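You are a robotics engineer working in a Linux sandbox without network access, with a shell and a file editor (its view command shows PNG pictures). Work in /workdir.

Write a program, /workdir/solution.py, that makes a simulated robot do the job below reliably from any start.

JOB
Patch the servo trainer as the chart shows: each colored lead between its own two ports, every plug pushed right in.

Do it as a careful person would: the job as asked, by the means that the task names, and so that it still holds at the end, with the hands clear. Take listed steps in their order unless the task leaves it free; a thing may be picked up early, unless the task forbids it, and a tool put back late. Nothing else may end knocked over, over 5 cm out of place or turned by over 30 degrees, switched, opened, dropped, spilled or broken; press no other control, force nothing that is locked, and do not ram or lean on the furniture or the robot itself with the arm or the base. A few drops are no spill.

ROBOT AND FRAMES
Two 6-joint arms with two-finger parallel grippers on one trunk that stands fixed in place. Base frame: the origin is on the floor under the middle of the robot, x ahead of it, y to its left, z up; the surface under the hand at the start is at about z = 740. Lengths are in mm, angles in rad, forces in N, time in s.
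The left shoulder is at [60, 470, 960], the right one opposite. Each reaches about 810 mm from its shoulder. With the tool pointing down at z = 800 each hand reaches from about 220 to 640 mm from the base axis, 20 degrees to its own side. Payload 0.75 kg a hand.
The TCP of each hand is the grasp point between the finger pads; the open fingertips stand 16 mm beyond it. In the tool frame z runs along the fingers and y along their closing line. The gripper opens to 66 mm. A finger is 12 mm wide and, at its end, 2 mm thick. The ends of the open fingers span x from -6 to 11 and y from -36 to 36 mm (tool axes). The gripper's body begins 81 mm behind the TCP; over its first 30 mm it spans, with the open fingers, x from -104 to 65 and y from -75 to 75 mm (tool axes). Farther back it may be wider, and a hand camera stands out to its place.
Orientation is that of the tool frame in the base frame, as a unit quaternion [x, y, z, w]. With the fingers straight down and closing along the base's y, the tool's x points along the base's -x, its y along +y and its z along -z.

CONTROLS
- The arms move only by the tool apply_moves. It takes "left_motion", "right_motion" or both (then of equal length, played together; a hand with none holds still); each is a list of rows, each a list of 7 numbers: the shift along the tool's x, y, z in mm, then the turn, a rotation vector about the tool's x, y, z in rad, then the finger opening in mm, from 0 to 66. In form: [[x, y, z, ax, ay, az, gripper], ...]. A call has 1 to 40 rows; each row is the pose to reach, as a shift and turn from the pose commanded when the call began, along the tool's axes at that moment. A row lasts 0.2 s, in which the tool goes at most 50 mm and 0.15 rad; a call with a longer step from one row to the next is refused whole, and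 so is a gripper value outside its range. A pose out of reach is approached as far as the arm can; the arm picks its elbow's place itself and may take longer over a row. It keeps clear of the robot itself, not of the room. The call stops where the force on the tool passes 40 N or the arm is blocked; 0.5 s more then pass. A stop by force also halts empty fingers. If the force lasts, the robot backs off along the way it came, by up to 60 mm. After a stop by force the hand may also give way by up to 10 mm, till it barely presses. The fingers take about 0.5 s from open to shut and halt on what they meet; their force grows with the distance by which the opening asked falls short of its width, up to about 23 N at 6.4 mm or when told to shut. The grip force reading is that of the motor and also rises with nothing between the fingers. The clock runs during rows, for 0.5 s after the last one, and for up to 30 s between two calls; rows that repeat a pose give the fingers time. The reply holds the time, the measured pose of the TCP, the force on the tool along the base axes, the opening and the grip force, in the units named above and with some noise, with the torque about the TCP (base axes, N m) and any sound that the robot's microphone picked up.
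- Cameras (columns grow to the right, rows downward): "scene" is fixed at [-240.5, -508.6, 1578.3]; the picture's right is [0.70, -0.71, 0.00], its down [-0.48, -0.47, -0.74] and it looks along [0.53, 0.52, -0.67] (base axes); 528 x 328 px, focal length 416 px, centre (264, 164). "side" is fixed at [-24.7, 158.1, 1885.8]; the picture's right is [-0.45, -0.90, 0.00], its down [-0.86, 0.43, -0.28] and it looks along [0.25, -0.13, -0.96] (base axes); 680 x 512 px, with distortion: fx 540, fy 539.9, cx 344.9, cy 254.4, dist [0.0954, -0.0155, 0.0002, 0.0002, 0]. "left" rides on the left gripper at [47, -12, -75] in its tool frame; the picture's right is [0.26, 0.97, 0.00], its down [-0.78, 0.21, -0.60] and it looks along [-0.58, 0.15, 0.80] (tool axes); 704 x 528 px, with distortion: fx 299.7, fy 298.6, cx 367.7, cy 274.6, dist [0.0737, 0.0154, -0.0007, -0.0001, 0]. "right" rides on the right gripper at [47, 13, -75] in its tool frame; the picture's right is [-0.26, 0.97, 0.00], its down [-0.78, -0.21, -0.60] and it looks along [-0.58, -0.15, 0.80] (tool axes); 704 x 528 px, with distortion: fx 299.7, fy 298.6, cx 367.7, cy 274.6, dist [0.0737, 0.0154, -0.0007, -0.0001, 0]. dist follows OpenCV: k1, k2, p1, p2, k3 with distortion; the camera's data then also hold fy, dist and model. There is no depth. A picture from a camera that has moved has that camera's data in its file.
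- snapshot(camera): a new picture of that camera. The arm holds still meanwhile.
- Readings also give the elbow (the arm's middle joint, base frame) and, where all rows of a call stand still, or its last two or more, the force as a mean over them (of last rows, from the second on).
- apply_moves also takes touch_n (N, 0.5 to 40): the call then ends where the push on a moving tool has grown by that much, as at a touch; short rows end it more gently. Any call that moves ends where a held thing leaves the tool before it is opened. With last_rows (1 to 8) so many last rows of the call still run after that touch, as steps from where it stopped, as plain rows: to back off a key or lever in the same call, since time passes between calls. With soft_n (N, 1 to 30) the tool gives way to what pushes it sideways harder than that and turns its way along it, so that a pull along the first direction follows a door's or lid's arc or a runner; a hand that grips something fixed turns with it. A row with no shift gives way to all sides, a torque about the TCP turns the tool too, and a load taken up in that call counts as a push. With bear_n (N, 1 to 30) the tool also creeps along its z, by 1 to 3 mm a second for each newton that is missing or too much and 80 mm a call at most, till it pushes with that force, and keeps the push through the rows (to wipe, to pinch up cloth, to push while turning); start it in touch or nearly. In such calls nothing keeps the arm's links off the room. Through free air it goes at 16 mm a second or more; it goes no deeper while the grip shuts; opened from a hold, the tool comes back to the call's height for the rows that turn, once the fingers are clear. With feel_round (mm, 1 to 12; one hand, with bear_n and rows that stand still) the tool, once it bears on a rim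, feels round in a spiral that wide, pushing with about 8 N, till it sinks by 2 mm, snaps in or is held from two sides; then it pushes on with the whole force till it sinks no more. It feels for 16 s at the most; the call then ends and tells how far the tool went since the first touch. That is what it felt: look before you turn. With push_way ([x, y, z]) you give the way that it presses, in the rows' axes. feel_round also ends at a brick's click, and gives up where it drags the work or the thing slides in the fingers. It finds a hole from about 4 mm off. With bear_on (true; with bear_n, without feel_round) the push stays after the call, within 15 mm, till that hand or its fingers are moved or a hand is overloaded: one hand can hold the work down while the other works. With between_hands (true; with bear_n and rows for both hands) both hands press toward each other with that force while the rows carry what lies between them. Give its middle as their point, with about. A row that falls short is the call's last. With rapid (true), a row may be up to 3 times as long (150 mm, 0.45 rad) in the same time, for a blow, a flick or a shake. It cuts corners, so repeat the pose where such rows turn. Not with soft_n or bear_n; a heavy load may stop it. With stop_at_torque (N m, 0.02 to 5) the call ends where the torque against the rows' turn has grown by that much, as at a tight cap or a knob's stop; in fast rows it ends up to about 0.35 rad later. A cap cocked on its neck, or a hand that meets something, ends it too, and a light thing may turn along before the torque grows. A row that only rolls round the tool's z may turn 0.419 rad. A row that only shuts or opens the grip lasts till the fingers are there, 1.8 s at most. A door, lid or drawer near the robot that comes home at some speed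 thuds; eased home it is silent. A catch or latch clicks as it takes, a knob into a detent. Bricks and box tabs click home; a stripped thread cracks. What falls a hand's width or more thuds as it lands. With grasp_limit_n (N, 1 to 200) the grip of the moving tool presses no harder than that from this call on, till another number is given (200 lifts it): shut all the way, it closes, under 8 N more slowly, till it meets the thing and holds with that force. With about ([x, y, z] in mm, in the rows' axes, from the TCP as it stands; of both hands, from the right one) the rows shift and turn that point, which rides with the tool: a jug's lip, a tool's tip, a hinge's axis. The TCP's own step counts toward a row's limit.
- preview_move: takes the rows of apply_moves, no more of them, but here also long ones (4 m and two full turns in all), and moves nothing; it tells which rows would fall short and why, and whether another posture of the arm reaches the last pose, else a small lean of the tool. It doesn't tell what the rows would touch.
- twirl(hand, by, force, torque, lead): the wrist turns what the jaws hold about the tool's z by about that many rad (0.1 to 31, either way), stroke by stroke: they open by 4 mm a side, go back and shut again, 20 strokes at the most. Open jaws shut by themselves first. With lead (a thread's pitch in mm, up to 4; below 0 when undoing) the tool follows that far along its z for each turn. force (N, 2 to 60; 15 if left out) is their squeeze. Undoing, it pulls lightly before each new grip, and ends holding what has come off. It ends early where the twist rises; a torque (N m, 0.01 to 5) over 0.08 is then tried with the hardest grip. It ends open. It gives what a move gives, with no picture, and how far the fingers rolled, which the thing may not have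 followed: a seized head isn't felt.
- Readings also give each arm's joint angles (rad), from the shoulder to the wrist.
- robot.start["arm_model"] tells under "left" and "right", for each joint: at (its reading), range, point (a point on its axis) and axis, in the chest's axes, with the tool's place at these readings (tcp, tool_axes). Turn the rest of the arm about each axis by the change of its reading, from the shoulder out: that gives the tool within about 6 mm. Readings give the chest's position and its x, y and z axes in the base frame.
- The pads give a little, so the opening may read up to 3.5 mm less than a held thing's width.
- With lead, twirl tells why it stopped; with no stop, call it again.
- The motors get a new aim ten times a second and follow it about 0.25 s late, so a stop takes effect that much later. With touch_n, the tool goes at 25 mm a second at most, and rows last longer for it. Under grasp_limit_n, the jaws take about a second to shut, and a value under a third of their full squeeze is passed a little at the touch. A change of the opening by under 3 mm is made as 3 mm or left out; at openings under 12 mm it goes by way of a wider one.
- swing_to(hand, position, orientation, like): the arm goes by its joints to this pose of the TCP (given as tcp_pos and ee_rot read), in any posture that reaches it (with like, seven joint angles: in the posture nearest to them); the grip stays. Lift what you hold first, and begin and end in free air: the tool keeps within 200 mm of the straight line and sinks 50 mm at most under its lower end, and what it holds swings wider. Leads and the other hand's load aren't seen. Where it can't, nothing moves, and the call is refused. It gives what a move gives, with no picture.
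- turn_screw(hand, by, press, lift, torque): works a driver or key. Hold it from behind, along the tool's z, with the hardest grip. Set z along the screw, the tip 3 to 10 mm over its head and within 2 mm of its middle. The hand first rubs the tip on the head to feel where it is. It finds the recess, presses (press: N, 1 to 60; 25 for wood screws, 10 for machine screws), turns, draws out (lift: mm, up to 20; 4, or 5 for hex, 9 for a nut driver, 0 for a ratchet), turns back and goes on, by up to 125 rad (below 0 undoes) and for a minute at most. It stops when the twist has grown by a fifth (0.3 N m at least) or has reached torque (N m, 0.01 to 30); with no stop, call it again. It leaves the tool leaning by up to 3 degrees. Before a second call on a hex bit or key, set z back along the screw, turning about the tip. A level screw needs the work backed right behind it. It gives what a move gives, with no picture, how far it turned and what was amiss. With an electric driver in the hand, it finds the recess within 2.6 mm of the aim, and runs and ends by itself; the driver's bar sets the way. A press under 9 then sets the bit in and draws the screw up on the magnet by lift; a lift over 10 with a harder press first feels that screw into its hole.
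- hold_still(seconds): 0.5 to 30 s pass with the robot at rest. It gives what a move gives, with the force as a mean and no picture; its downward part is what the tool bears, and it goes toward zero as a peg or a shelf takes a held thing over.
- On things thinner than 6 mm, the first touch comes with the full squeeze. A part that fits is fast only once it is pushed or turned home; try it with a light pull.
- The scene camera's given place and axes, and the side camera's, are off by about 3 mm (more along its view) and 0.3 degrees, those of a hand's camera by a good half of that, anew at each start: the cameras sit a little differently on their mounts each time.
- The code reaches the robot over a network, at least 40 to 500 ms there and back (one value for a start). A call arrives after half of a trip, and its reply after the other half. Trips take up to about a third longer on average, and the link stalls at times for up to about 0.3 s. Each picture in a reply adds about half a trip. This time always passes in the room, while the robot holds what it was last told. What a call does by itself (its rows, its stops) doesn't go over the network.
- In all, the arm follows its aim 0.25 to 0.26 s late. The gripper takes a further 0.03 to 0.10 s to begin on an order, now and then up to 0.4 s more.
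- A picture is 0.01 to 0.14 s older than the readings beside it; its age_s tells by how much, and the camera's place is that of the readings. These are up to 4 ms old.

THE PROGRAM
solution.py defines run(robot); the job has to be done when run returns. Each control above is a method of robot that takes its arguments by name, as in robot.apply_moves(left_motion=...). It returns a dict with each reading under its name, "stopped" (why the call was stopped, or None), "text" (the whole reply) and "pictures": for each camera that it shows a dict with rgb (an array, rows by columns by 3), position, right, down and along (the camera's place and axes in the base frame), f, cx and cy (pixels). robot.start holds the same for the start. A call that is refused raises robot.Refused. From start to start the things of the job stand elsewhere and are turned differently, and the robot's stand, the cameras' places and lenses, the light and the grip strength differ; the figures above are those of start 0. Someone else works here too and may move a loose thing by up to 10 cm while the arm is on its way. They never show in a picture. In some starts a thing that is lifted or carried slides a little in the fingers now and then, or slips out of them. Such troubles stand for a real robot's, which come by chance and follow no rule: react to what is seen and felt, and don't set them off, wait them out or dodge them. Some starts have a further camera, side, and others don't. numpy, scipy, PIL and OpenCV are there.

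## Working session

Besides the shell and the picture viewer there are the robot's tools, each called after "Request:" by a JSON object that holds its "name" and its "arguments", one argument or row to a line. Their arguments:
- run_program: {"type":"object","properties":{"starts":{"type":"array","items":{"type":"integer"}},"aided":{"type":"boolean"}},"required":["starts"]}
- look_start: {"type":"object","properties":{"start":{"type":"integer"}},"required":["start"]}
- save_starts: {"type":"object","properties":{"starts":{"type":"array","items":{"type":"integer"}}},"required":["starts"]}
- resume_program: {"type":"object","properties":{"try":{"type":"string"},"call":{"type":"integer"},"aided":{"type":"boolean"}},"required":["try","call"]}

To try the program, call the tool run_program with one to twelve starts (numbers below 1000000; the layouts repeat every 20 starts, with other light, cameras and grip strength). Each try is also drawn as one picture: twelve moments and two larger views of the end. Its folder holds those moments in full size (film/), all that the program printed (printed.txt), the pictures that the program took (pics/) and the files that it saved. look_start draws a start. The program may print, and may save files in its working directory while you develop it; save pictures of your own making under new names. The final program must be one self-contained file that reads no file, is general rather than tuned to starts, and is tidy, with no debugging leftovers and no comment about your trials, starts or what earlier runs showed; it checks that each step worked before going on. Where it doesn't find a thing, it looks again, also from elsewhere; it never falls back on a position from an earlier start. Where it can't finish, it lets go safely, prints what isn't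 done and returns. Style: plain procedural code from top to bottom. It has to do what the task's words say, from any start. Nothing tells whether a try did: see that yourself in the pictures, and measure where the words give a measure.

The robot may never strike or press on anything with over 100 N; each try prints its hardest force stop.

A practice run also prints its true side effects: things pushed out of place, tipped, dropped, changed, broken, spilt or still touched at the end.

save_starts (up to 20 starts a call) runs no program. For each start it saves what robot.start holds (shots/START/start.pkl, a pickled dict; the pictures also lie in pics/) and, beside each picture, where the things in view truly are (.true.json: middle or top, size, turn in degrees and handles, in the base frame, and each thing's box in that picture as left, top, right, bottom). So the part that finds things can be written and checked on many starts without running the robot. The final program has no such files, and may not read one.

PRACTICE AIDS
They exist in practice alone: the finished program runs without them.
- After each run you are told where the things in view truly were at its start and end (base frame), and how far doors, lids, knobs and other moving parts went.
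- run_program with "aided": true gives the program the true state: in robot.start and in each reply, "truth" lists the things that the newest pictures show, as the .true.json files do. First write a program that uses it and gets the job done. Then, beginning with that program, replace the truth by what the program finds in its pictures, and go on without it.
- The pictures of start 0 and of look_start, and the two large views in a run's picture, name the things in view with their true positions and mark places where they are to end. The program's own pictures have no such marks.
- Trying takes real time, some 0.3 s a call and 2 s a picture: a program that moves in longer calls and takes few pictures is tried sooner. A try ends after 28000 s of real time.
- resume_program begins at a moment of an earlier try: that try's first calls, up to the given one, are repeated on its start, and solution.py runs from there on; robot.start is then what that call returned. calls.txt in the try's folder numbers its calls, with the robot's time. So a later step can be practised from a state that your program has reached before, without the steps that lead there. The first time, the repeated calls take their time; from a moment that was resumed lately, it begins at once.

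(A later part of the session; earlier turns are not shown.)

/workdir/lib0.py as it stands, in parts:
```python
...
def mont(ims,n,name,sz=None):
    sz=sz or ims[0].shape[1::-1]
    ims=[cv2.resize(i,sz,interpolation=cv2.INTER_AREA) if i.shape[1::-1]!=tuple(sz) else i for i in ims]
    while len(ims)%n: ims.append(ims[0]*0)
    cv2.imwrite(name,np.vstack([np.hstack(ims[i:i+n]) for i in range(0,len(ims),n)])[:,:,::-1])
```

Request:
{"name": "run_program", "arguments": {
  "starts": [221,223,225,231,234,235,236,237,239,230,227,232]
}}

```text
start 221: the program ran to its end; ended at 1640 s after 975 calls; force stops 0; side effects: none; picture: runs/037_start221/film.png
truly, at the start (base frame, mm): red lead middle [250.0, 327.0, 743.0]; red plug middle [251.0, 480.0, 747.0], turned 170.0 degrees; red plug middle [247.0, 174.0, 747.0], turned 9.0 degrees; yellow lead middle [336.0, -215.0, 743.0]; yellow plug middle [313.0, -64.0, 747.0], turned 180.0 degrees; yellow plug middle [362.0, -366.0, 747.0], turned 179.0 degrees; blue lead middle [271.0, -220.0, 743.0]; blue plug middle [254.0, -68.0, 747.0], turned 179.0 degrees; blue plug middle [297.0, -371.0, 747.0], turned 16.0 degrees; black lead middle [402.0, 388.0, 743.0]; black plug middle [343.0, 529.0, 747.0], turned 29.0 degrees; black plug middle [453.0, 243.0, 747.0], turned -167.0 degrees; green lead middle [415.0, 0.0, 743.0]; green plug middle [378.0, 260.0, 747.0], turned -180.0 degrees; green plug middle [450.0, -257.0, 747.0], turned 169.0 degrees; orange lead middle [466.0, 74.0, 743.0]
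truly, at the end (base frame, mm): red lead middle [424.0, 328.0, 778.0]; red plug middle [513.0, 358.0, 787.0], turned 87.0 degrees; red plug middle [513.0, 288.0, 787.0], turned -92.0 degrees; yellow lead middle [423.0, 165.0, 778.0]; yellow plug middle [513.0, 198.0, 787.0], turned 87.0 degrees; yellow plug middle [513.0, 127.0, 787.0], turned -126.0 degrees; blue lead middle [424.0, 1.0, 779.0]; blue plug middle [513.0, 38.0, 787.0], turned 89.0 degrees; blue plug middle [513.0, -33.0, 787.0], turned 91.0 degrees; black lead middle [424.0, -111.0, 777.0]; black plug middle [513.0, -77.0, 787.0], turned 90.0 degrees; black plug middle [513.0, -147.0, 787.0], turned 90.0 degrees; green lead middle [392.0, -41.0, 760.0]; green plug middle [513.0, 83.0, 787.0], turned 43.0 degrees; green plug middle [513.0, -192.0, 787.0], turned 73.0 degrees; orange lead middle [426.0, 8.0, 754.0]
All twelve plugs are right in.

start 223: the program ran to its end; ended at 1203 s after 764 calls; force stops 0; side effects: none; picture: runs/037_start223/film.png
truly, at the start (base frame, mm): red lead middle [257.0, 199.0, 743.0]; red plug middle [262.0, 352.0, 747.0], turned 169.0 degrees; red plug middle [251.0, 46.0, 747.0], turned 7.0 degrees; yellow lead middle [311.0, -271.0, 743.0]; yellow plug middle [314.0, -118.0, 747.0], turned 169.0 degrees; yellow plug middle [309.0, -424.0, 747.0], turned 169.0 degrees; blue lead middle [249.0, -258.0, 743.0]; blue plug middle [256.0, -105.0, 747.0], turned 170.0 degrees; blue plug middle [249.0, -411.0, 747.0], turned 7.0 degrees; black lead middle [340.0, 252.0, 743.0]; black plug middle [343.0, 404.0, 747.0], turned 5.0 degrees; black plug middle [327.0, 99.0, 747.0], turned 169.0 degrees; green lead middle [477.0, 15.0,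 743.0]; green plug middle [492.0, 278.0, 747.0], turned 167.0 degrees; green plug middle [465.0, -247.0, 747.0], turned 168.0 degrees; orange lead middle [413.0, -38.0, 743.0]
truly, at the end (base frame, mm): red lead middle [424.0, 228.0, 779.0]; red plug middle [513.0, 258.0, 787.0], turned 126.0 degrees; red plug middle [513.0, 187.0, 787.0], turned -89.0 degrees; yellow lead middle [438.0, 58.0, 767.0]; yellow plug middle [513.0, 97.0, 787.0], turned -90.0 degrees; yellow plug middle [513.0, 27.0, 787.0], turned -88.0 degrees; blue lead middle [424.0, -99.0, 778.0]; blue plug middle [513.0, -62.0, 787.0], turned 178.0 degrees; blue plug middle [513.0, -132.0, 787.0], turned -81.0 degrees; black lead middle [437.0, -211.0, 767.0]; black plug middle [513.0, -177.0, 787.0], turned -93.0 degrees; black plug middle [513.0, -248.0, 787.0], turned -91.0 degrees; green lead middle [388.0, -147.0, 760.0]; green plug middle [513.0, -18.0, 787.0], turned -88.0 degrees; green plug middle [513.0, -293.0, 787.0], turned 94.0 degrees; orange lead middle [377.0, -87.0, 755.0]
All twelve plugs are right in.

start 225: the program ran to its end; ended at 1474 s after 770 calls; force stops 0; side effects: none; picture: runs/037_start225/film.png
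truly, at the start (base frame, mm): red lead middle [217.0, 160.0, 743.0]; red plug middle [213.0, 313.0, 747.0], turned 172.0 degrees; red plug middle [219.0, 7.0, 747.0], turned 11.0 degrees; yellow lead middle [369.0, -397.0, 743.0]; yellow plug middle [416.0, -252.0, 747.0], turned 153.0 degrees; yellow plug middle [324.0, -543.0, 747.0], turned 152.0 degrees; blue lead middle [235.0, -213.0, 743.0]; blue plug middle [253.0, -61.0, 747.0], turned 166.0 degrees; blue plug middle [224.0, -365.0, 747.0], turned 3.0 degrees; black lead middle [286.0, 184.0, 743.0]; black plug middle [286.0, 337.0, 747.0], turned 7.0 degrees; black plug middle [277.0, 31.0, 747.0], turned 170.0 degrees; green lead middle [371.0, -164.0, 743.0]; green plug middle [422.0, 94.0, 747.0], turned 159.0 degrees; green plug middle [322.0, -422.0, 747.0], turned 160.0 degrees; orange lead middle [360.0, 88.0, 743.0]
truly, at the end (base frame, mm): red lead middle [374.0, 222.0, 778.0]; red plug middle [463.0, 257.0, 787.0], turned 89.0 degrees; red plug middle [463.0, 187.0, 787.0], turned 92.0 degrees; yellow lead middle [374.0, 61.0, 775.0]; yellow plug middle [463.0, 98.0, 787.0], turned 89.0 degrees; yellow plug middle [463.0, 28.0, 787.0], turned 78.0 degrees; blue lead middle [374.0, -99.0, 778.0]; blue plug middle [463.0, -62.0, 787.0], turned 58.0 degrees; blue plug middle [463.0, -132.0, 787.0], turned -87.0 degrees; black lead middle [373.0, -208.0, 779.0]; black plug middle [463.0, -178.0, 787.0], turned 173.0 degrees; black plug middle [463.0, -248.0, 787.0], turned 38.0 degrees; green lead middle [340.0, -158.0, 760.0]; green plug middle [463.0, -18.0, 787.0], turned 86.0 degrees; green plug middle [463.0, -292.0, 787.0], turned 90.0 degrees; orange lead middle [327.0, -85.0, 756.0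]
All twelve plugs are right in.

start 231: the program ran to its end; ended at 1326 s after 825 calls; force stops 0; side effects: none; picture: runs/037_start231/film.png
truly, at the start (base frame, mm): red lead middle [247.0, 196.0, 743.0]; red plug middle [247.0, 349.0, 747.0], turned 171.0 degrees; red plug middle [246.0, 43.0, 747.0], turned 9.0 degrees; yellow lead middle [343.0, -201.0, 743.0]; yellow plug middle [322.0, -49.0, 747.0], turned 179.0 degrees; yellow plug middle [366.0, -352.0, 747.0], turned 178.0 degrees; blue lead middle [276.0, -110.0, 743.0]; blue plug middle [291.0, 42.0, 747.0], turned 167.0 degrees; blue plug middle [269.0, -263.0, 747.0], turned 4.0 degrees; black lead middle [318.0, 327.0, 743.0]; black plug middle [297.0, 479.0, 747.0], turned 15.0 degrees; black plug middle [331.0, 175.0, 747.0], turned 178.0 degrees; green lead middle [459.0, 1.0, 743.0]; green plug middle [435.0, 263.0, 747.0], turned 176.0 degrees; green plug middle [484.0, -261.0, 747.0], turned 176.0 degrees; orange lead middle [401.0, -5.0, 743.0]
truly, at the end (base frame, mm): red lead middle [424.0, 323.0, 778.0]; red plug middle [513.0, 357.0, 787.0], turned 88.0 degrees; red plug middle [513.0, 287.0, 787.0], turned -88.0 degrees; yellow lead middle [423.0, 164.0, 778.0]; yellow plug middle [513.0, 197.0, 787.0], turned 40.0 degrees; yellow plug middle [513.0, 127.0, 787.0], turned 105.0 degrees; blue lead middle [424.0, -2.0, 779.0]; blue plug middle [513.0, 38.0, 787.0], turned -90.0 degrees; blue plug middle [513.0, -33.0, 787.0], turned -87.0 degrees; black lead middle [448.0, -109.0, 768.0]; black plug middle [513.0, -77.0, 787.0], turned -85.0 degrees; black plug middle [513.0, -148.0, 787.0], turned -90.0 degrees; green lead middle [411.0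, -27.0, 760.0]; green plug middle [513.0, 82.0, 787.0], turned 82.0 degrees; green plug middle [513.0, -193.0, 787.0], turned 80.0 degrees; orange lead middle [394.0, 0.0, 755.0]
All twelve plugs are right in.

start 234: the program ran to its end; ended at 1226 s after 852 calls; force stops 2, the hardest at 40 N; side effects: none; picture: runs/037_start234/film.png
truly, at the start (base frame, mm): red lead middle [224.0, 158.0, 743.0]; red plug middle [217.0, 311.0, 747.0], turned 174.0 degrees; red plug middle [230.0, 6.0, 747.0], turned 12.0 degrees; yellow lead middle [292.0, -334.0, 743.0]; yellow plug middle [284.0, -181.0, 747.0], turned 174.0 degrees; yellow plug middle [302.0, -487.0, 747.0], turned 173.0 degrees; blue lead middle [234.0, -285.0, 743.0]; blue plug middle [230.0, -132.0, 747.0], turned 175.0 degrees; blue plug middle [247.0, -437.0, 747.0], turned 12.0 degrees; black lead middle [285.0, 173.0, 743.0]; black plug middle [283.0, 326.0, 747.0], turned 7.0 degrees; black plug middle [277.0, 20.0, 747.0], turned 171.0 degrees; green lead middle [319.0, 17.0, 743.0]; green plug middle [322.0, 280.0, 747.0], turned 170.0 degrees; green plug middle [318.0, -246.0, 747.0], turned 170.0 degrees; orange lead middle [423.0, 2.0, 743.0]
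truly, at the end (base frame, mm): red lead middle [374.0, 222.0, 779.0]; red plug middle [463.0, 258.0, 787.0], turned -88.0 degrees; red plug middle [463.0, 187.0, 787.0], turned -27.0 degrees; yellow lead middle [373.0, 65.0, 778.0]; yellow plug middle [463.0, 97.0, 787.0], turned 90.0 degrees; yellow plug middle [463.0, 28.0, 787.0], turned -90.0 degrees; blue lead middle [374.0, -99.0, 778.0]; blue plug middle [463.0, -62.0, 787.0], turned 83.0 degrees; blue plug middle [463.0, -132.0, 787.0], turned -89.0 degrees; black lead middle [373.0, -208.0, 778.0]; black plug middle [463.0, -177.0, 787.0], turned -160.0 degrees; black plug middle [463.0, -248.0, 787.0], turned 75.0 degrees; green lead middle [345.0, -134.0, 763.0]; green plug middle [463.0, -17.0, 787.0], turned -89.0 degrees; green plug middle [463.0, -292.0, 787.0], turned -90.0 degrees; orange lead middle [337.0, -83.0, 754.0]
All twelve plugs are right in.

start 235: the program ran to its end; ended at 1642 s after 1044 calls; force stops 5, the hardest at 40 N; side effects: none; picture: runs/037_start235/film.png
truly, at the start (base frame, mm): red lead middle [221.0, 247.0, 743.0]; red plug middle [215.0, 400.0, 747.0], turned 173.0 degrees; red plug middle [225.0, 94.0, 747.0], turned 12.0 degrees; yellow lead middle [288.0, -261.0, 743.0]; yellow plug middle [277.0, -108.0, 747.0], turned 175.0 degrees; yellow plug middle [300.0, -413.0, 747.0], turned 174.0 degrees; blue lead middle [228.0, -230.0, 743.0]; blue plug middle [241.0, -77.0, 747.0], turned 168.0 degrees; blue plug middle [224.0, -382.0, 747.0], turned 5.0 degrees; black lead middle [317.0, 221.0, 743.0]; black plug middle [293.0, 372.0, 747.0], turned 16.0 degrees; black plug middle [332.0, 69.0, 747.0], turned 179.0 degrees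; green lead middle [427.0, 3.0, 744.0]; green plug middle [394.0, 260.0, 747.0], turned 8.0 degrees; green plug middle [436.0, -251.0, 747.0], turned 156.0 degrees; orange lead middle [419.0, 58.0, 743.0]
truly, at the end (base frame, mm): red lead middle [374.0, 223.0, 778.0]; red plug middle [463.0, 258.0, 787.0], turned -24.0 degrees; red plug middle [463.0, 188.0, 787.0], turned 87.0 degrees; yellow lead middle [373.0, 65.0, 778.0]; yellow plug middle [463.0, 97.0, 787.0], turned 89.0 degrees; yellow plug middle [463.0, 28.0, 787.0], turned 119.0 degrees; blue lead middle [374.0, -99.0, 779.0]; blue plug middle [463.0, -63.0, 787.0], turned 89.0 degrees; blue plug middle [463.0, -132.0, 787.0], turned 29.0 degrees; black lead middle [373.0, -209.0, 778.0]; black plug middle [463.0, -177.0, 787.0], turned -146.0 degrees; black plug middle [463.0, -247.0, 787.0], turned -113.0 degrees; green lead middle [340.0, -144.0, 760.0]; green plug middle [463.0, -18.0, 787.0], turned -87.0 degrees; green plug middle [463.0, -293.0, 787.0], turned -90.0 degrees; orange lead middle [340.0, -76.0, 760.0]
All twelve plugs are right in.

start 236: the program ran to its end; ended at 1209 s after 843 calls; force stops 1, the hardest at 40 N; side effects: none; picture: runs/037_start236/film.png
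truly, at the start (base frame, mm): red lead middle [259.0, 275.0, 743.0]; red plug middle [255.0, 428.0, 747.0], turned 173.0 degrees; red plug middle [262.0, 122.0, 747.0], turned 11.0 degrees; yellow lead middle [313.0, -175.0, 743.0]; yellow plug middle [320.0, -23.0, 747.0], turned 168.0 degrees; yellow plug middle [308.0, -328.0, 747.0], turned 168.0 degrees; blue lead middle [257.0, -166.0, 743.0]; blue plug middle [272.0, -14.0, 747.0], turned 167.0 degrees; blue plug middle [251.0, -319.0, 747.0], turned 4.0 degrees; black lead middle [364.0, 280.0, 743.0]; black plug middle [334.0, 429.0, 747.0], turned 18.0 degrees; black plug middle [386.0, 128.0, 747.0], turned -178.0 degrees; green lead middle [498.0, -98.0, 743.0]; green plug middle [505.0, 165.0, 747.0], turned 169.0 degrees; green plug middle [492.0, -361.0, 747.0], turned 169.0 degrees; orange lead middle [370.0, -15.0, 743.0]
truly, at the end (base frame, mm): red lead middle [424.0, 273.0, 779.0]; red plug middle [513.0, 308.0, 787.0], turned -89.0 degrees; red plug middle [513.0, 238.0, 787.0], turned 80.0 degrees; yellow lead middle [423.0, 114.0, 777.0]; yellow plug middle [513.0, 148.0, 787.0], turned -45.0 degrees; yellow plug middle [513.0, 78.0, 787.0], turned 90.0 degrees; blue lead middle [468.0, -77.0, 777.0]; blue plug middle [513.0, -12.0, 787.0], turned 89.0 degrees; blue plug middle [513.0, -83.0, 787.0], turned -95.0 degrees; black lead middle [424.0, -162.0, 774.0]; black plug middle [513.0, -127.0, 787.0], turned -100.0 degrees; black plug middle [513.0, -197.0, 787.0], turned -93.0 degrees; green lead middle [388.0, -104.0, 760.0]; green plug middle [513.0, 33.0, 787.0], turned -87.0 degrees; green plug middle [513.0, -242.0, 787.0], turned -99.0 degrees; orange lead middle [371.0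, -34.0, 760.0]
All twelve plugs are right in.

start 237: the program ran to its end; ended at 1134 s after 801 calls; force stops 1, the hardest at 40 N; side effects: none; picture: runs/037_start237/film.png
truly, at the start (base frame, mm): red lead middle [283.0, 239.0, 743.0]; red plug middle [277.0, 392.0, 747.0], turned 173.0 degrees; red plug middle [288.0, 86.0, 747.0], turned 12.0 degrees; yellow lead middle [338.0, -294.0, 743.0]; yellow plug middle [318.0, -143.0, 747.0], turned 19.0 degrees; yellow plug middle [363.0, -446.0, 747.0], turned -179.0 degrees; blue lead middle [265.0, -256.0, 743.0]; blue plug middle [252.0, -104.0, 747.0], turned 178.0 degrees; blue plug middle [285.0, -408.0, 747.0], turned 15.0 degrees; black lead middle [373.0, 198.0, 745.0]; black plug middle [345.0, 348.0, 747.0], turned 8.0 degrees; black plug middle [438.0, 61.0, 751.0], turned -159.0 degrees; green lead middle [440.0, 18.0, 743.0]; green plug middle [448.0, 281.0, 747.0], turned 169.0 degrees; green plug middle [434.0, -245.0, 747.0], turned 169.0 degrees; orange lead middle [382.0, 20.0, 743.0]
truly, at the end (base frame, mm): red lead middle [424.0, 273.0, 778.0]; red plug middle [513.0, 307.0, 787.0], turned 91.0 degrees; red plug middle [513.0, 237.0, 787.0], turned -177.0 degrees; yellow lead middle [435.0, 124.0, 768.0]; yellow plug middle [513.0, 148.0, 787.0], turned 94.0 degrees; yellow plug middle [513.0, 77.0, 787.0], turned -90.0 degrees; blue lead middle [425.0, -43.0, 779.0]; blue plug middle [513.0, -12.0, 787.0], turned 86.0 degrees; blue plug middle [513.0, -82.0, 787.0], turned -91.0 degrees; black lead middle [423.0, -158.0, 778.0]; black plug middle [513.0, -127.0, 787.0], turned -111.0 degrees; black plug middle [513.0, -198.0, 787.0], turned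 -121.0 degrees; green lead middle [394.0, -83.0, 759.0]; green plug middle [513.0, 33.0, 787.0], turned -89.0 degrees; green plug middle [513.0, -242.0, 787.0], turned 121.0 degrees; orange lead middle [374.0, -34.0, 755.0]
All twelve plugs are right in.

start 239: the program ran to its end; ended at 1345 s after 751 calls; force stops 0; side effects: none; picture: runs/037_start239/film.png
truly, at the start (base frame, mm): red lead middle [258.0, 214.0, 743.0]; red plug middle [251.0, 367.0, 747.0], turned 173.0 degrees; red plug middle [263.0, 62.0, 747.0], turned 12.0 degrees; yellow lead middle [401.0, -289.0, 743.0]; yellow plug middle [443.0, -142.0, 747.0], turned 155.0 degrees; yellow plug middle [360.0, -437.0, 747.0], turned 154.0 degrees; blue lead middle [307.0, -201.0, 743.0]; blue plug middle [336.0, -51.0, 747.0], turned 162.0 degrees; blue plug middle [287.0, -353.0, 747.0], turned -1.0 degrees; black lead middle [308.0, 292.0, 743.0]; black plug middle [300.0, 444.0, 747.0], turned 10.0 degrees; black plug middle [307.0, 139.0, 747.0], turned 173.0 degrees; green lead middle [415.0, 51.0, 744.0]; green plug middle [489.0, 303.0, 747.0], turned 155.0 degrees; green plug middle [365.0, -206.0, 747.0], turned 158.0 degrees; orange lead middle [440.0, 125.0, 743.0]
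truly, at the end (base frame, mm): red lead middle [424.0, 278.0, 778.0]; red plug middle [513.0, 307.0, 787.0], turned 89.0 degrees; red plug middle [513.0, 237.0, 787.0], turned -120.0 degrees; yellow lead middle [423.0, 113.0, 777.0]; yellow plug middle [513.0, 147.0, 787.0], turned 85.0 degrees; yellow plug middle [513.0, 77.0, 787.0], turned -71.0 degrees; blue lead middle [424.0, -49.0, 778.0]; blue plug middle [513.0, -13.0, 787.0], turned 87.0 degrees; blue plug middle [513.0, -83.0, 787.0], turned 93.0 degrees; black lead middle [436.0, -161.0, 768.0]; black plug middle [513.0, -127.0, 787.0], turned -91.0 degrees; black plug middle [513.0, -198.0, 787.0], turned -89.0 degrees; green lead middle [388.0, -100.0, 760.0]; green plug middle [513.0, 32.0, 787.0], turned -89.0 degrees; green plug middle [513.0, -242.0, 787.0], turned 138.0 degrees; orange lead middle [377.0, -41.0, 755.0]
All twelve plugs are right in.

start 230: the program ran to its end; ended at 1203 s after 832 calls; force stops 0; side effects: none; picture: runs/037_start230/film.png
truly, at the start (base frame, mm): red lead middle [251.0, 237.0, 743.0]; red plug middle [252.0, 390.0, 747.0], turned 171.0 degrees; red plug middle [248.0, 84.0, 747.0], turned 9.0 degrees; yellow lead middle [316.0, -181.0, 743.0]; yellow plug middle [327.0, -29.0, 747.0], turned 167.0 degrees; yellow plug middle [308.0, -334.0, 747.0], turned 166.0 degrees; blue lead middle [335.0, -294.0, 743.0]; blue plug middle [338.0, -140.0, 747.0], turned 172.0 degrees; blue plug middle [340.0, -446.0, 747.0], turned 9.0 degrees; black lead middle [331.0, 243.0, 743.0]; black plug middle [332.0, 396.0, 747.0], turned 6.0 degrees; black plug middle [321.0, 91.0, 747.0], turned 170.0 degrees; green lead middle [459.0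, 117.0, 743.0]; green plug middle [478.0, 380.0, 747.0], turned 7.0 degrees; green plug middle [439.0, -145.0, 747.0], turned 166.0 degrees; orange lead middle [489.0, 116.0, 743.0]
truly, at the end (base frame, mm): red lead middle [424.0, 278.0, 778.0]; red plug middle [513.0, 308.0, 787.0], turned 88.0 degrees; red plug middle [513.0, 238.0, 787.0], turned 118.0 degrees; yellow lead middle [423.0, 115.0, 778.0]; yellow plug middle [513.0, 148.0, 787.0], turned 92.0 degrees; yellow plug middle [513.0, 77.0, 787.0], turned -21.0 degrees; blue lead middle [424.0, -50.0, 778.0]; blue plug middle [513.0, -13.0, 787.0], turned 89.0 degrees; blue plug middle [513.0, -82.0, 787.0], turned 39.0 degrees; black lead middle [435.0, -162.0, 768.0]; black plug middle [513.0, -127.0, 787.0], turned -90.0 degrees; black plug middle [513.0, -198.0, 787.0], turned -90.0 degrees; green lead middle [391.0, -92.0, 759.0]; green plug middle [513.0, 33.0, 787.0], turned -90.0 degrees; green plug middle [513.0, -242.0, 787.0], turned -91.0 degrees; orange lead middle [382.0, -46.0, 756.0]
All twelve plugs are right in.

start 227: the program ran to its end; ended at 1757 s after 980 calls; force stops 1, the hardest at 40 N; side effects: none; picture: runs/037_start227/film.png
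truly, at the start (base frame, mm): red lead middle [217.0, 277.0, 743.0]; red plug middle [198.0, 429.0, 747.0], turned 178.0 degrees; red plug middle [234.0, 125.0, 747.0], turned 16.0 degrees; yellow lead middle [358.0, -229.0, 743.0]; yellow plug middle [400.0, -82.0, 747.0], turned 156.0 degrees; yellow plug middle [314.0, -376.0, 747.0], turned 17.0 degrees; blue lead middle [209.0, -134.0, 743.0]; blue plug middle [201.0, 19.0, 747.0], turned 176.0 degrees; blue plug middle [225.0, -286.0, 747.0], turned 13.0 degrees; black lead middle [283.0, 361.0, 743.0]; black plug middle [282.0, 514.0, 747.0], turned 7.0 degrees; black plug middle [275.0, 208.0, 747.0], turned 170.0 degrees; green lead middle [314.0, 67.0, 743.0]; green plug middle [315.0, 330.0, 747.0], turned 170.0 degrees; green plug middle [314.0, -196.0, 747.0], turned 171.0 degrees; orange lead middle [409.0, 158.0, 743.0]
truly, at the end (base frame, mm): red lead middle [373.0, 378.0, 778.0]; red plug middle [463.0, 407.0, 787.0], turned 91.0 degrees; red plug middle [463.0, 338.0, 787.0], turned -92.0 degrees; yellow lead middle [373.0, 213.0, 776.0]; yellow plug middle [463.0, 248.0, 787.0], turned 85.0 degrees; yellow plug middle [463.0, 178.0, 787.0], turned -147.0 degrees; blue lead middle [374.0, 50.0, 778.0]; blue plug middle [463.0, 87.0, 787.0], turned -34.0 degrees; blue plug middle [463.0, 18.0, 787.0], turned -69.0 degrees; black lead middle [373.0, -59.0, 776.0]; black plug middle [463.0, -27.0, 787.0], turned 90.0 degrees; black plug middle [463.0, -97.0, 787.0], turned 91.0 degrees; green lead middle [338.0, -1.0, 761.0]; green plug middle [463.0, 133.0, 787.0], turned -80.0 degrees; green plug middle [463.0, -142.0, 787.0], turned -81.0 degrees; orange lead middle [331.0, 68.0, 753.0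]
All twelve plugs are right in.

start 232: the program ran to its end; ended at 1250 s after 854 calls; force stops 0; side effects: none; picture: runs/037_start232/film.png
truly, at the start (base frame, mm): red lead middle [326.0, 348.0, 743.0]; red plug middle [365.0, 496.0, 747.0], turned 156.0 degrees; red plug middle [286.0, 201.0, 747.0], turned -5.0 degrees; yellow lead middle [350.0, -252.0, 743.0]; yellow plug middle [332.0, -100.0, 747.0], turned 178.0 degrees; yellow plug middle [371.0, -404.0, 747.0], turned 177.0 degrees; blue lead middle [267.0, -201.0, 743.0]; blue plug middle [253.0, -49.0, 747.0], turned 178.0 degrees; blue plug middle [288.0, -353.0, 747.0], turned 15.0 degrees; black lead middle [412.0, 355.0, 743.0]; black plug middle [406.0, 506.0, 747.0], turned 14.0 degrees; black plug middle [390.0, 204.0, 747.0], turned 161.0 degrees; green lead middle [427.0, 93.0, 743.0]; green plug middle [471.0, 353.0, 747.0], turned 167.0 degrees; green plug middle [382.0, -166.0, 747.0], turned 162.0 degrees; orange lead middle [476.0, 56.0, 743.0]
truly, at the end (base frame, mm): red lead middle [424.0, 273.0, 779.0]; red plug middle [513.0, 307.0, 787.0], turned 90.0 degrees; red plug middle [513.0, 237.0, 787.0], turned -70.0 degrees; yellow lead middle [478.0, 143.0, 799.0]; yellow plug middle [513.0, 148.0, 787.0], turned 97.0 degrees; yellow plug middle [513.0, 78.0, 787.0], turned -90.0 degrees; blue lead middle [424.0, -49.0, 779.0]; blue plug middle [513.0, -12.0, 787.0], turned 89.0 degrees; blue plug middle [513.0, -83.0, 787.0], turned -79.0 degrees; black lead middle [423.0, -159.0, 778.0]; black plug middle [513.0, -128.0, 787.0], turned -86.0 degrees; black plug middle [513.0, -198.0, 787.0], turned -62.0 degrees; green lead middle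 [450.0, -128.0, 760.0]; green plug middle [513.0, 32.0, 787.0], turned -90.0 degrees; green plug middle [513.0, -242.0, 787.0], turned 138.0 degrees; orange lead middle [377.0, -36.0, 755.0]
All twelve plugs are right in.
```

```bash
cd /workdir && ls runs/037_start221 runs/037_start221/film | head -50; cat sh3.py; for d in runs/037_start*; do echo $d $(ls $d/pics | wc -l); done
```

```text
runs/037_start221:
calls.txt
film
film.png
pics
printed.txt
solution.py

runs/037_start221/film:
00_0s.png
01_52s.png
02_95s.png
03_168s.png
04_261s.png
05_406s.png
06_557s.png
07_773s.png
08_955s.png
09_1177s.png
10_1378s.png
11_1640s.png
import sys,cv2,glob,numpy as np
from lib0 import mont
ims=[]
run=sys.argv[1]
for k in sys.argv[2].split(','):
    f=glob.glob(f'runs/{run}/pics/{int(k):03d}_*.png')[0];im=cv2.imread(f)[...,::-1].astype(np.float32)
    im=np.clip(255*(im/255)**.6,0,255).astype(np.uint8).copy();cv2.putText(im,f.split('/')[-1],(5,25),0,.8,(255,0,255),2);ims.append(im)
n=int(sys.argv[3]);w=min(704,1600//n);mont(ims,n,'v/a.png',(w,w*3//4))
runs/037_start221 234
runs/037_start223 190
runs/037_start225 194
runs/037_start227 242
runs/037_start230 200
runs/037_start231 190
runs/037_start232 210
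runs/037_start234 192
runs/037_start235 244
runs/037_start236 216
runs/037_start237 200
runs/037_start239 190
```

View /workdir/runs/037_start221/film.png

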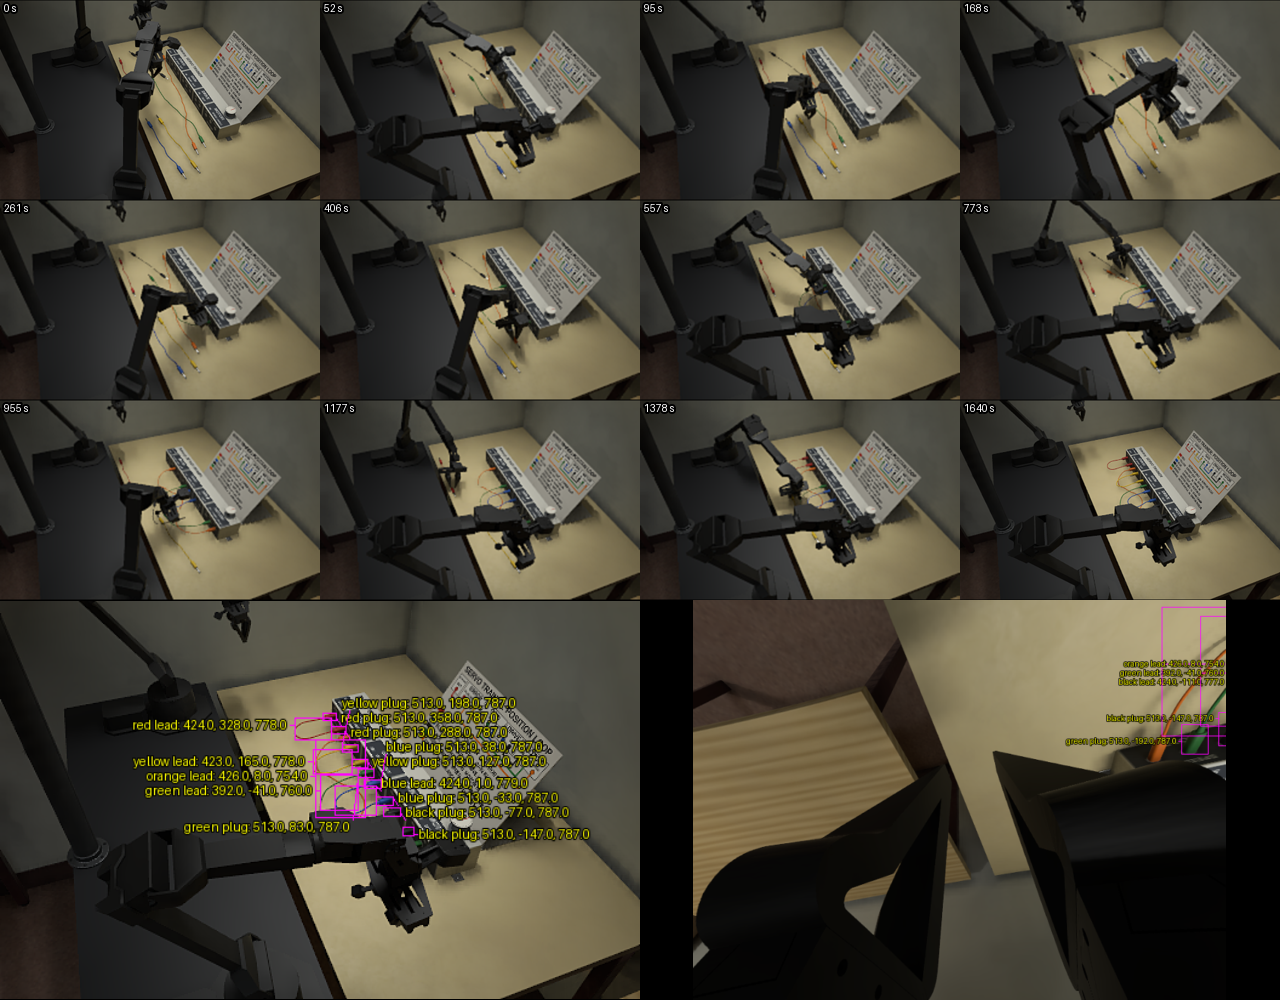

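```bash
cd /workdir && ls runs/037_start221/pics | grep png | tail -12; grep -n "def inspect" -A45 solution.py | head -120; sed -n '/^def run/,$p' solution.py
```

```text
883_left.png
911_left.png
917_left.png
941_left.png
943_left.png
952_left.png
955_left.png
988_left.png
990_left.png
992_left.png
996_right.png
998_right.png
def run(robot):
    S.update({"robot": robot, "aim known": None, "port at hand": None, "plugged": {}, "snapped": set(), "home": set(),
              "lying": [], "sought": set(), "tried": [], "setbacks": [], "pushes": [], "nudges": [],
              "cords": {color: np.zeros(MAP_X.shape, np.float32) for color in COLORS}})
    S.update({name: {color: [] for color in COLORS} for name in ("tugs", "troubles", "phantoms", "covers")})
    if not get_bearings(robot.start):
        print("Not done: the trainer was not found, so nothing is patched.")
        return
    S["wiring"] = read_chart()
    if S["wiring"]:
        search_table((-230, 400), everywhere=True)
        patch()
    for hand in HANDS:
        park(hand)
    if not S["wiring"]:
        print("Not done: the chart could not be read, so nothing is patched.")
        return
    undone = [f"{color} in port {port + 1}" for color in COLORS for port in S["wiring"][color] if port not in S["home"]]
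    print("Not done: " + ", ".join(undone) + "." if undone else "All twelve plugs are right in.")
```

```bash
cd /workdir && cat > lastv.py <<'E'
import sys,cv2,glob,numpy as np
from lib0 import mont
ims=[]
for s in sys.argv[2].split(','):
    fs=sorted(glob.glob(f'runs/{sys.argv[1]}_start{s}/pics/*.png'),key=lambda f:int(f.split('/')[-1].split('_')[0]))
    L=[f for f in fs if f.endswith('left.png')][-3:]
    R=[f for f in fs if f.endswith('right.png')][-2:]
    for f in [L[int(sys.argv[3])],R[int(sys.argv[4])]]:
        im=cv2.imread(f)[...,::-1].astype(np.float32)
        im=np.clip(255*(im/255)**.6,0,255).astype(np.uint8).copy();cv2.putText(im,s+' '+f.split('/')[-1],(5,25),0,.8,(255,0,255),2);ims.append(im)
mont(ims,4,'v/a.png',(470,352))
E
python3 sh3.py 037_start221 988,990,992,996,998 3
```

```text
(no output)
```

View /workdir/v/a.png

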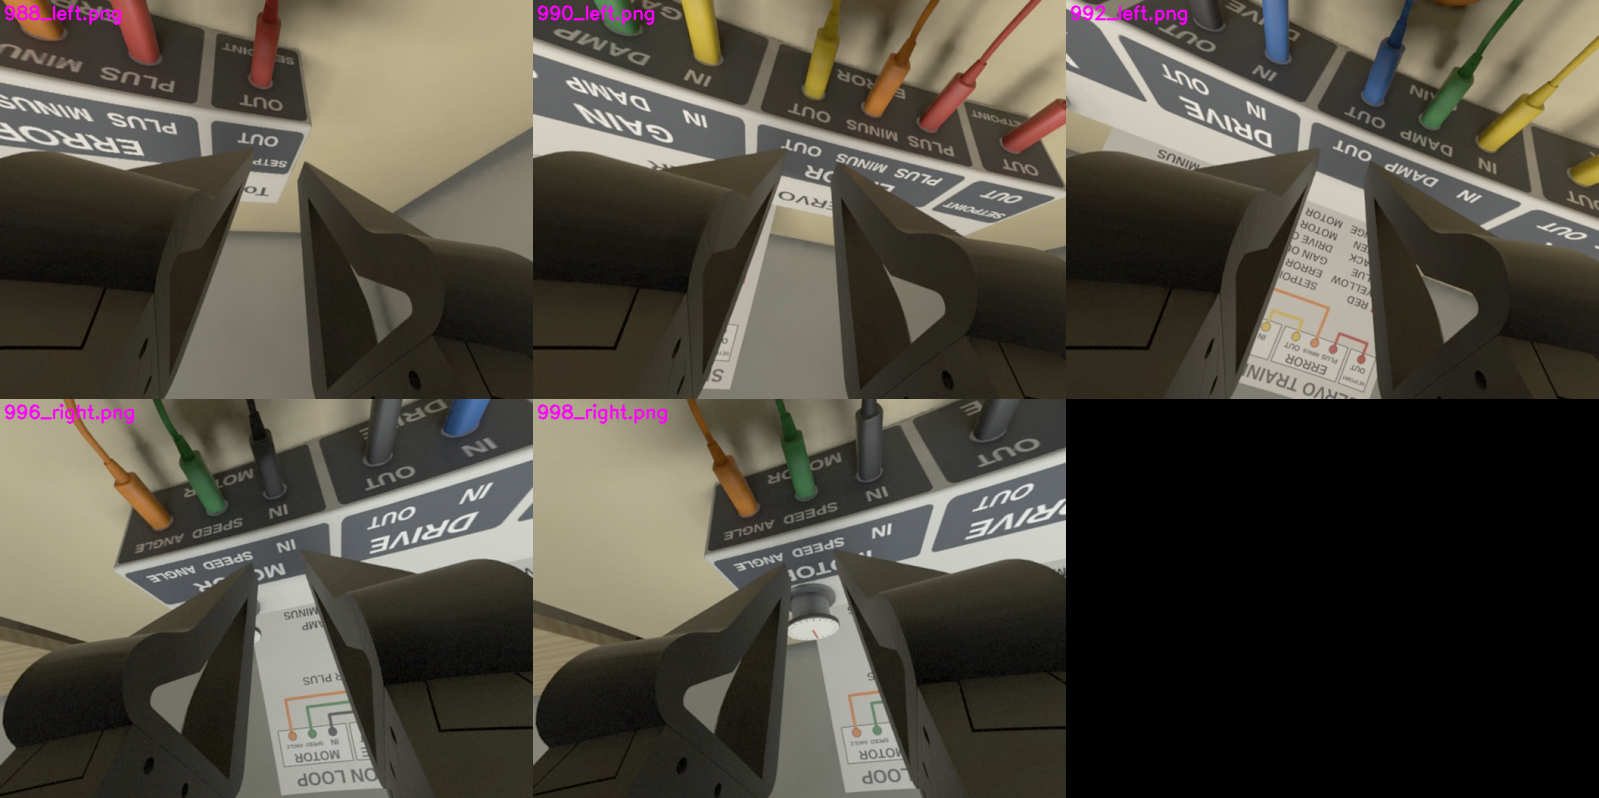

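```bash
cd /workdir && cat > lastv.py <<'E'
import sys,cv2,glob,numpy as np
def orange(f):
    im=cv2.imread(f);h=cv2.cvtColor(im,cv2.COLOR_BGR2HSV)
    m=(h[...,0]>6)&(h[...,0]<17)&(h[...,1]>170)&(h[...,2]>40)
    m[230:]=0
    m=cv2.morphologyEx(m.astype(np.uint8),cv2.MORPH_OPEN,np.ones((9,9)))
    n,l,st,c=cv2.connectedComponentsWithStats(m)
    if n<2: return None
    k=1+np.argmax(st[1:,4]);return st[k],c[k]
rows=[]
for s in sys.argv[2].split(','):
    fs=sorted(glob.glob(f'runs/{sys.argv[1]}_start{s}/pics/*.png'),key=lambda f:int(f.split('/')[-1].split('_')[0]))[-7:]
    for side in ('left','right'):
        best=None
        for f in fs:
            if not f.endswith(side+'.png'): continue
            o=orange(f)
            if o is None or o[0][4]<500: continue
            if o[1][1]>50 and 60<o[1][0]<640: best=(f,o)
        tile=np.zeros((330,390,3),np.uint8)
        if best:
            f,o=best;im=cv2.imread(f).astype(np.float32);im=np.clip(255*(im/255)**.6,0,255).astype(np.uint8)
            x=int(np.clip(o[1][0]-130,0,704-260));tile=cv2.resize(im[:220,x:x+260],(390,330),interpolation=cv2.INTER_CUBIC)
            cv2.putText(tile,s+' '+f.split('/')[-1],(5,320),0,.7,(255,0,255),2)
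        rows.append(tile)
while len(rows)%4: rows.append(np.zeros((330,390,3),np.uint8))
cv2.imwrite(sys.argv[3],np.vstack([np.hstack(rows[i:i+4]) for i in range(0,len(rows),4)]))
E
python3 lastv.py 037 221,223,225,231,234,235 v/o1.png; python3 lastv.py 037 236,237,239,230,227,232 v/o2.png
```

```text
(no output)
```

View /workdir/v/o1.png

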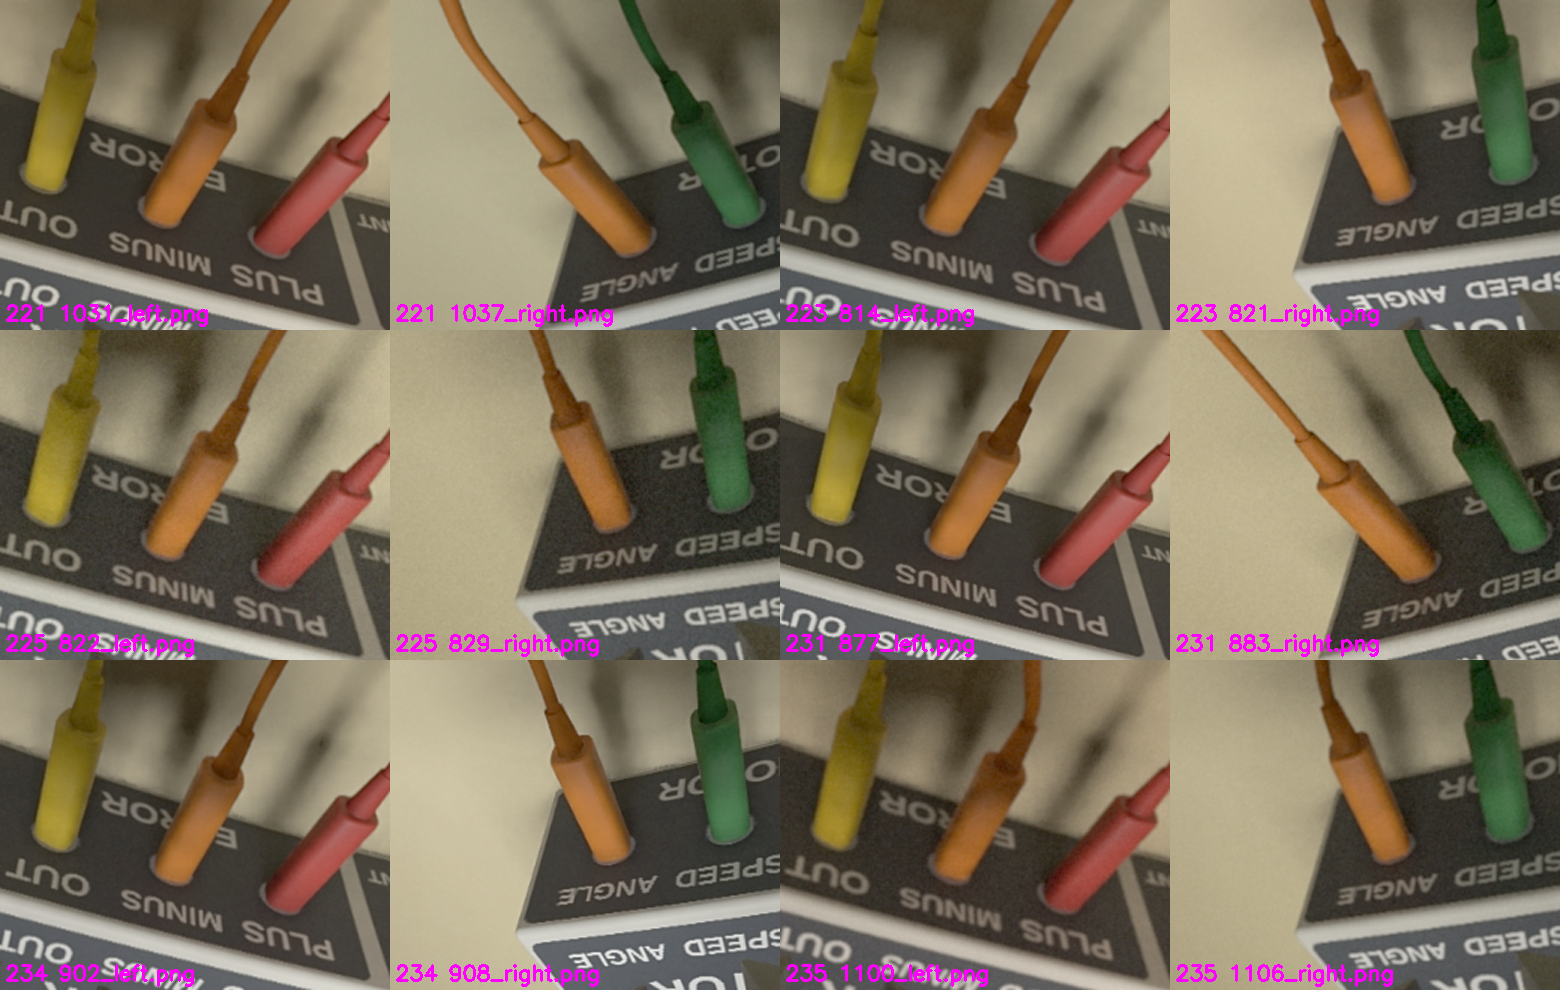

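View /workdir/v/o2.png

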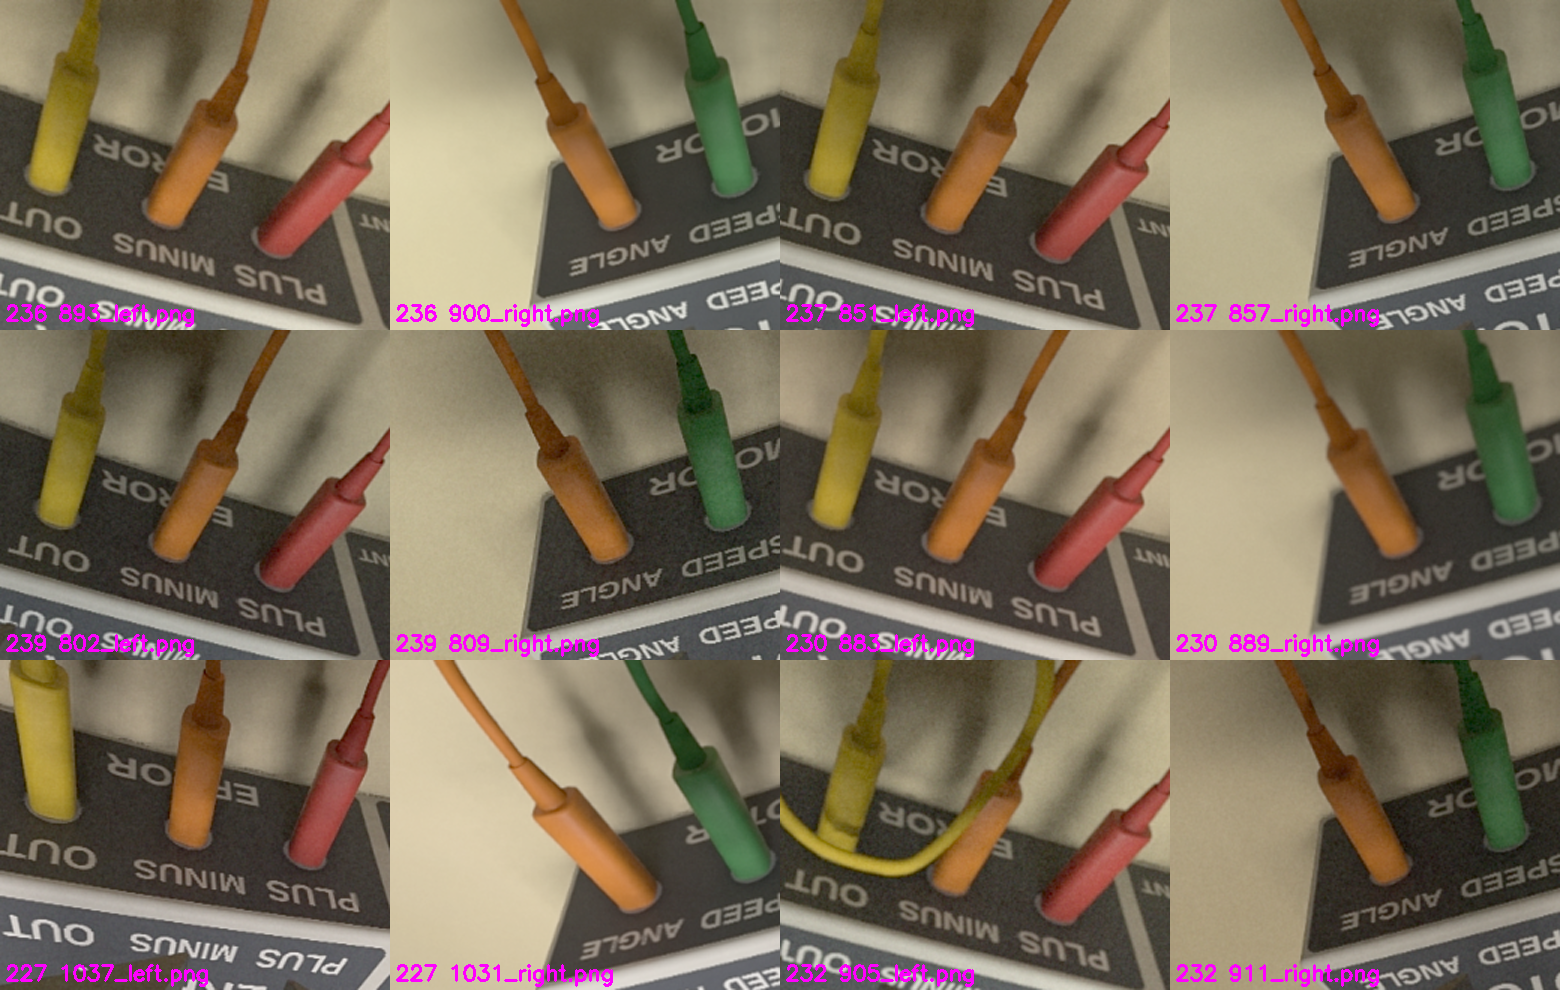

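```bash
cd /workdir && head -5 runs/037_start235/calls.txt | cut -c1-250; for d in runs/037_start*; do echo $d thud $(grep -ci thud $d/calls.txt) left $(grep -ciE "left the|slip" $d/calls.txt) force $(grep -ci "force" $d/calls.txt); done; cat runs/037_start*/calls.txt | grep -iE "stop" | sed -E 's/[0-9.-]+//g' | cut -c1-160 | sort | uniq -c | sort -rn | head
```

```text
1 2.0 s swing_to
2 4.3 s swing_to
3 4.5 s snapshot
4 4.9 s snapshot
5 7.8 s swing_to
runs/037_start221 thud 0 left 0 force 0
runs/037_start223 thud 0 left 0 force 0
runs/037_start225 thud 0 left 0 force 0
runs/037_start227 thud 0 left 0 force 0
runs/037_start230 thud 0 left 0 force 0
runs/037_start231 thud 0 left 0 force 0
runs/037_start232 thud 0 left 0 force 0
runs/037_start234 thud 0 left 0 force 0
runs/037_start235 thud 0 left 0 force 0
runs/037_start236 thud 0 left 0 force 0
runs/037_start237 thud 0 left 0 force 0
runs/037_start239 thud 0 left 0 force 0
```

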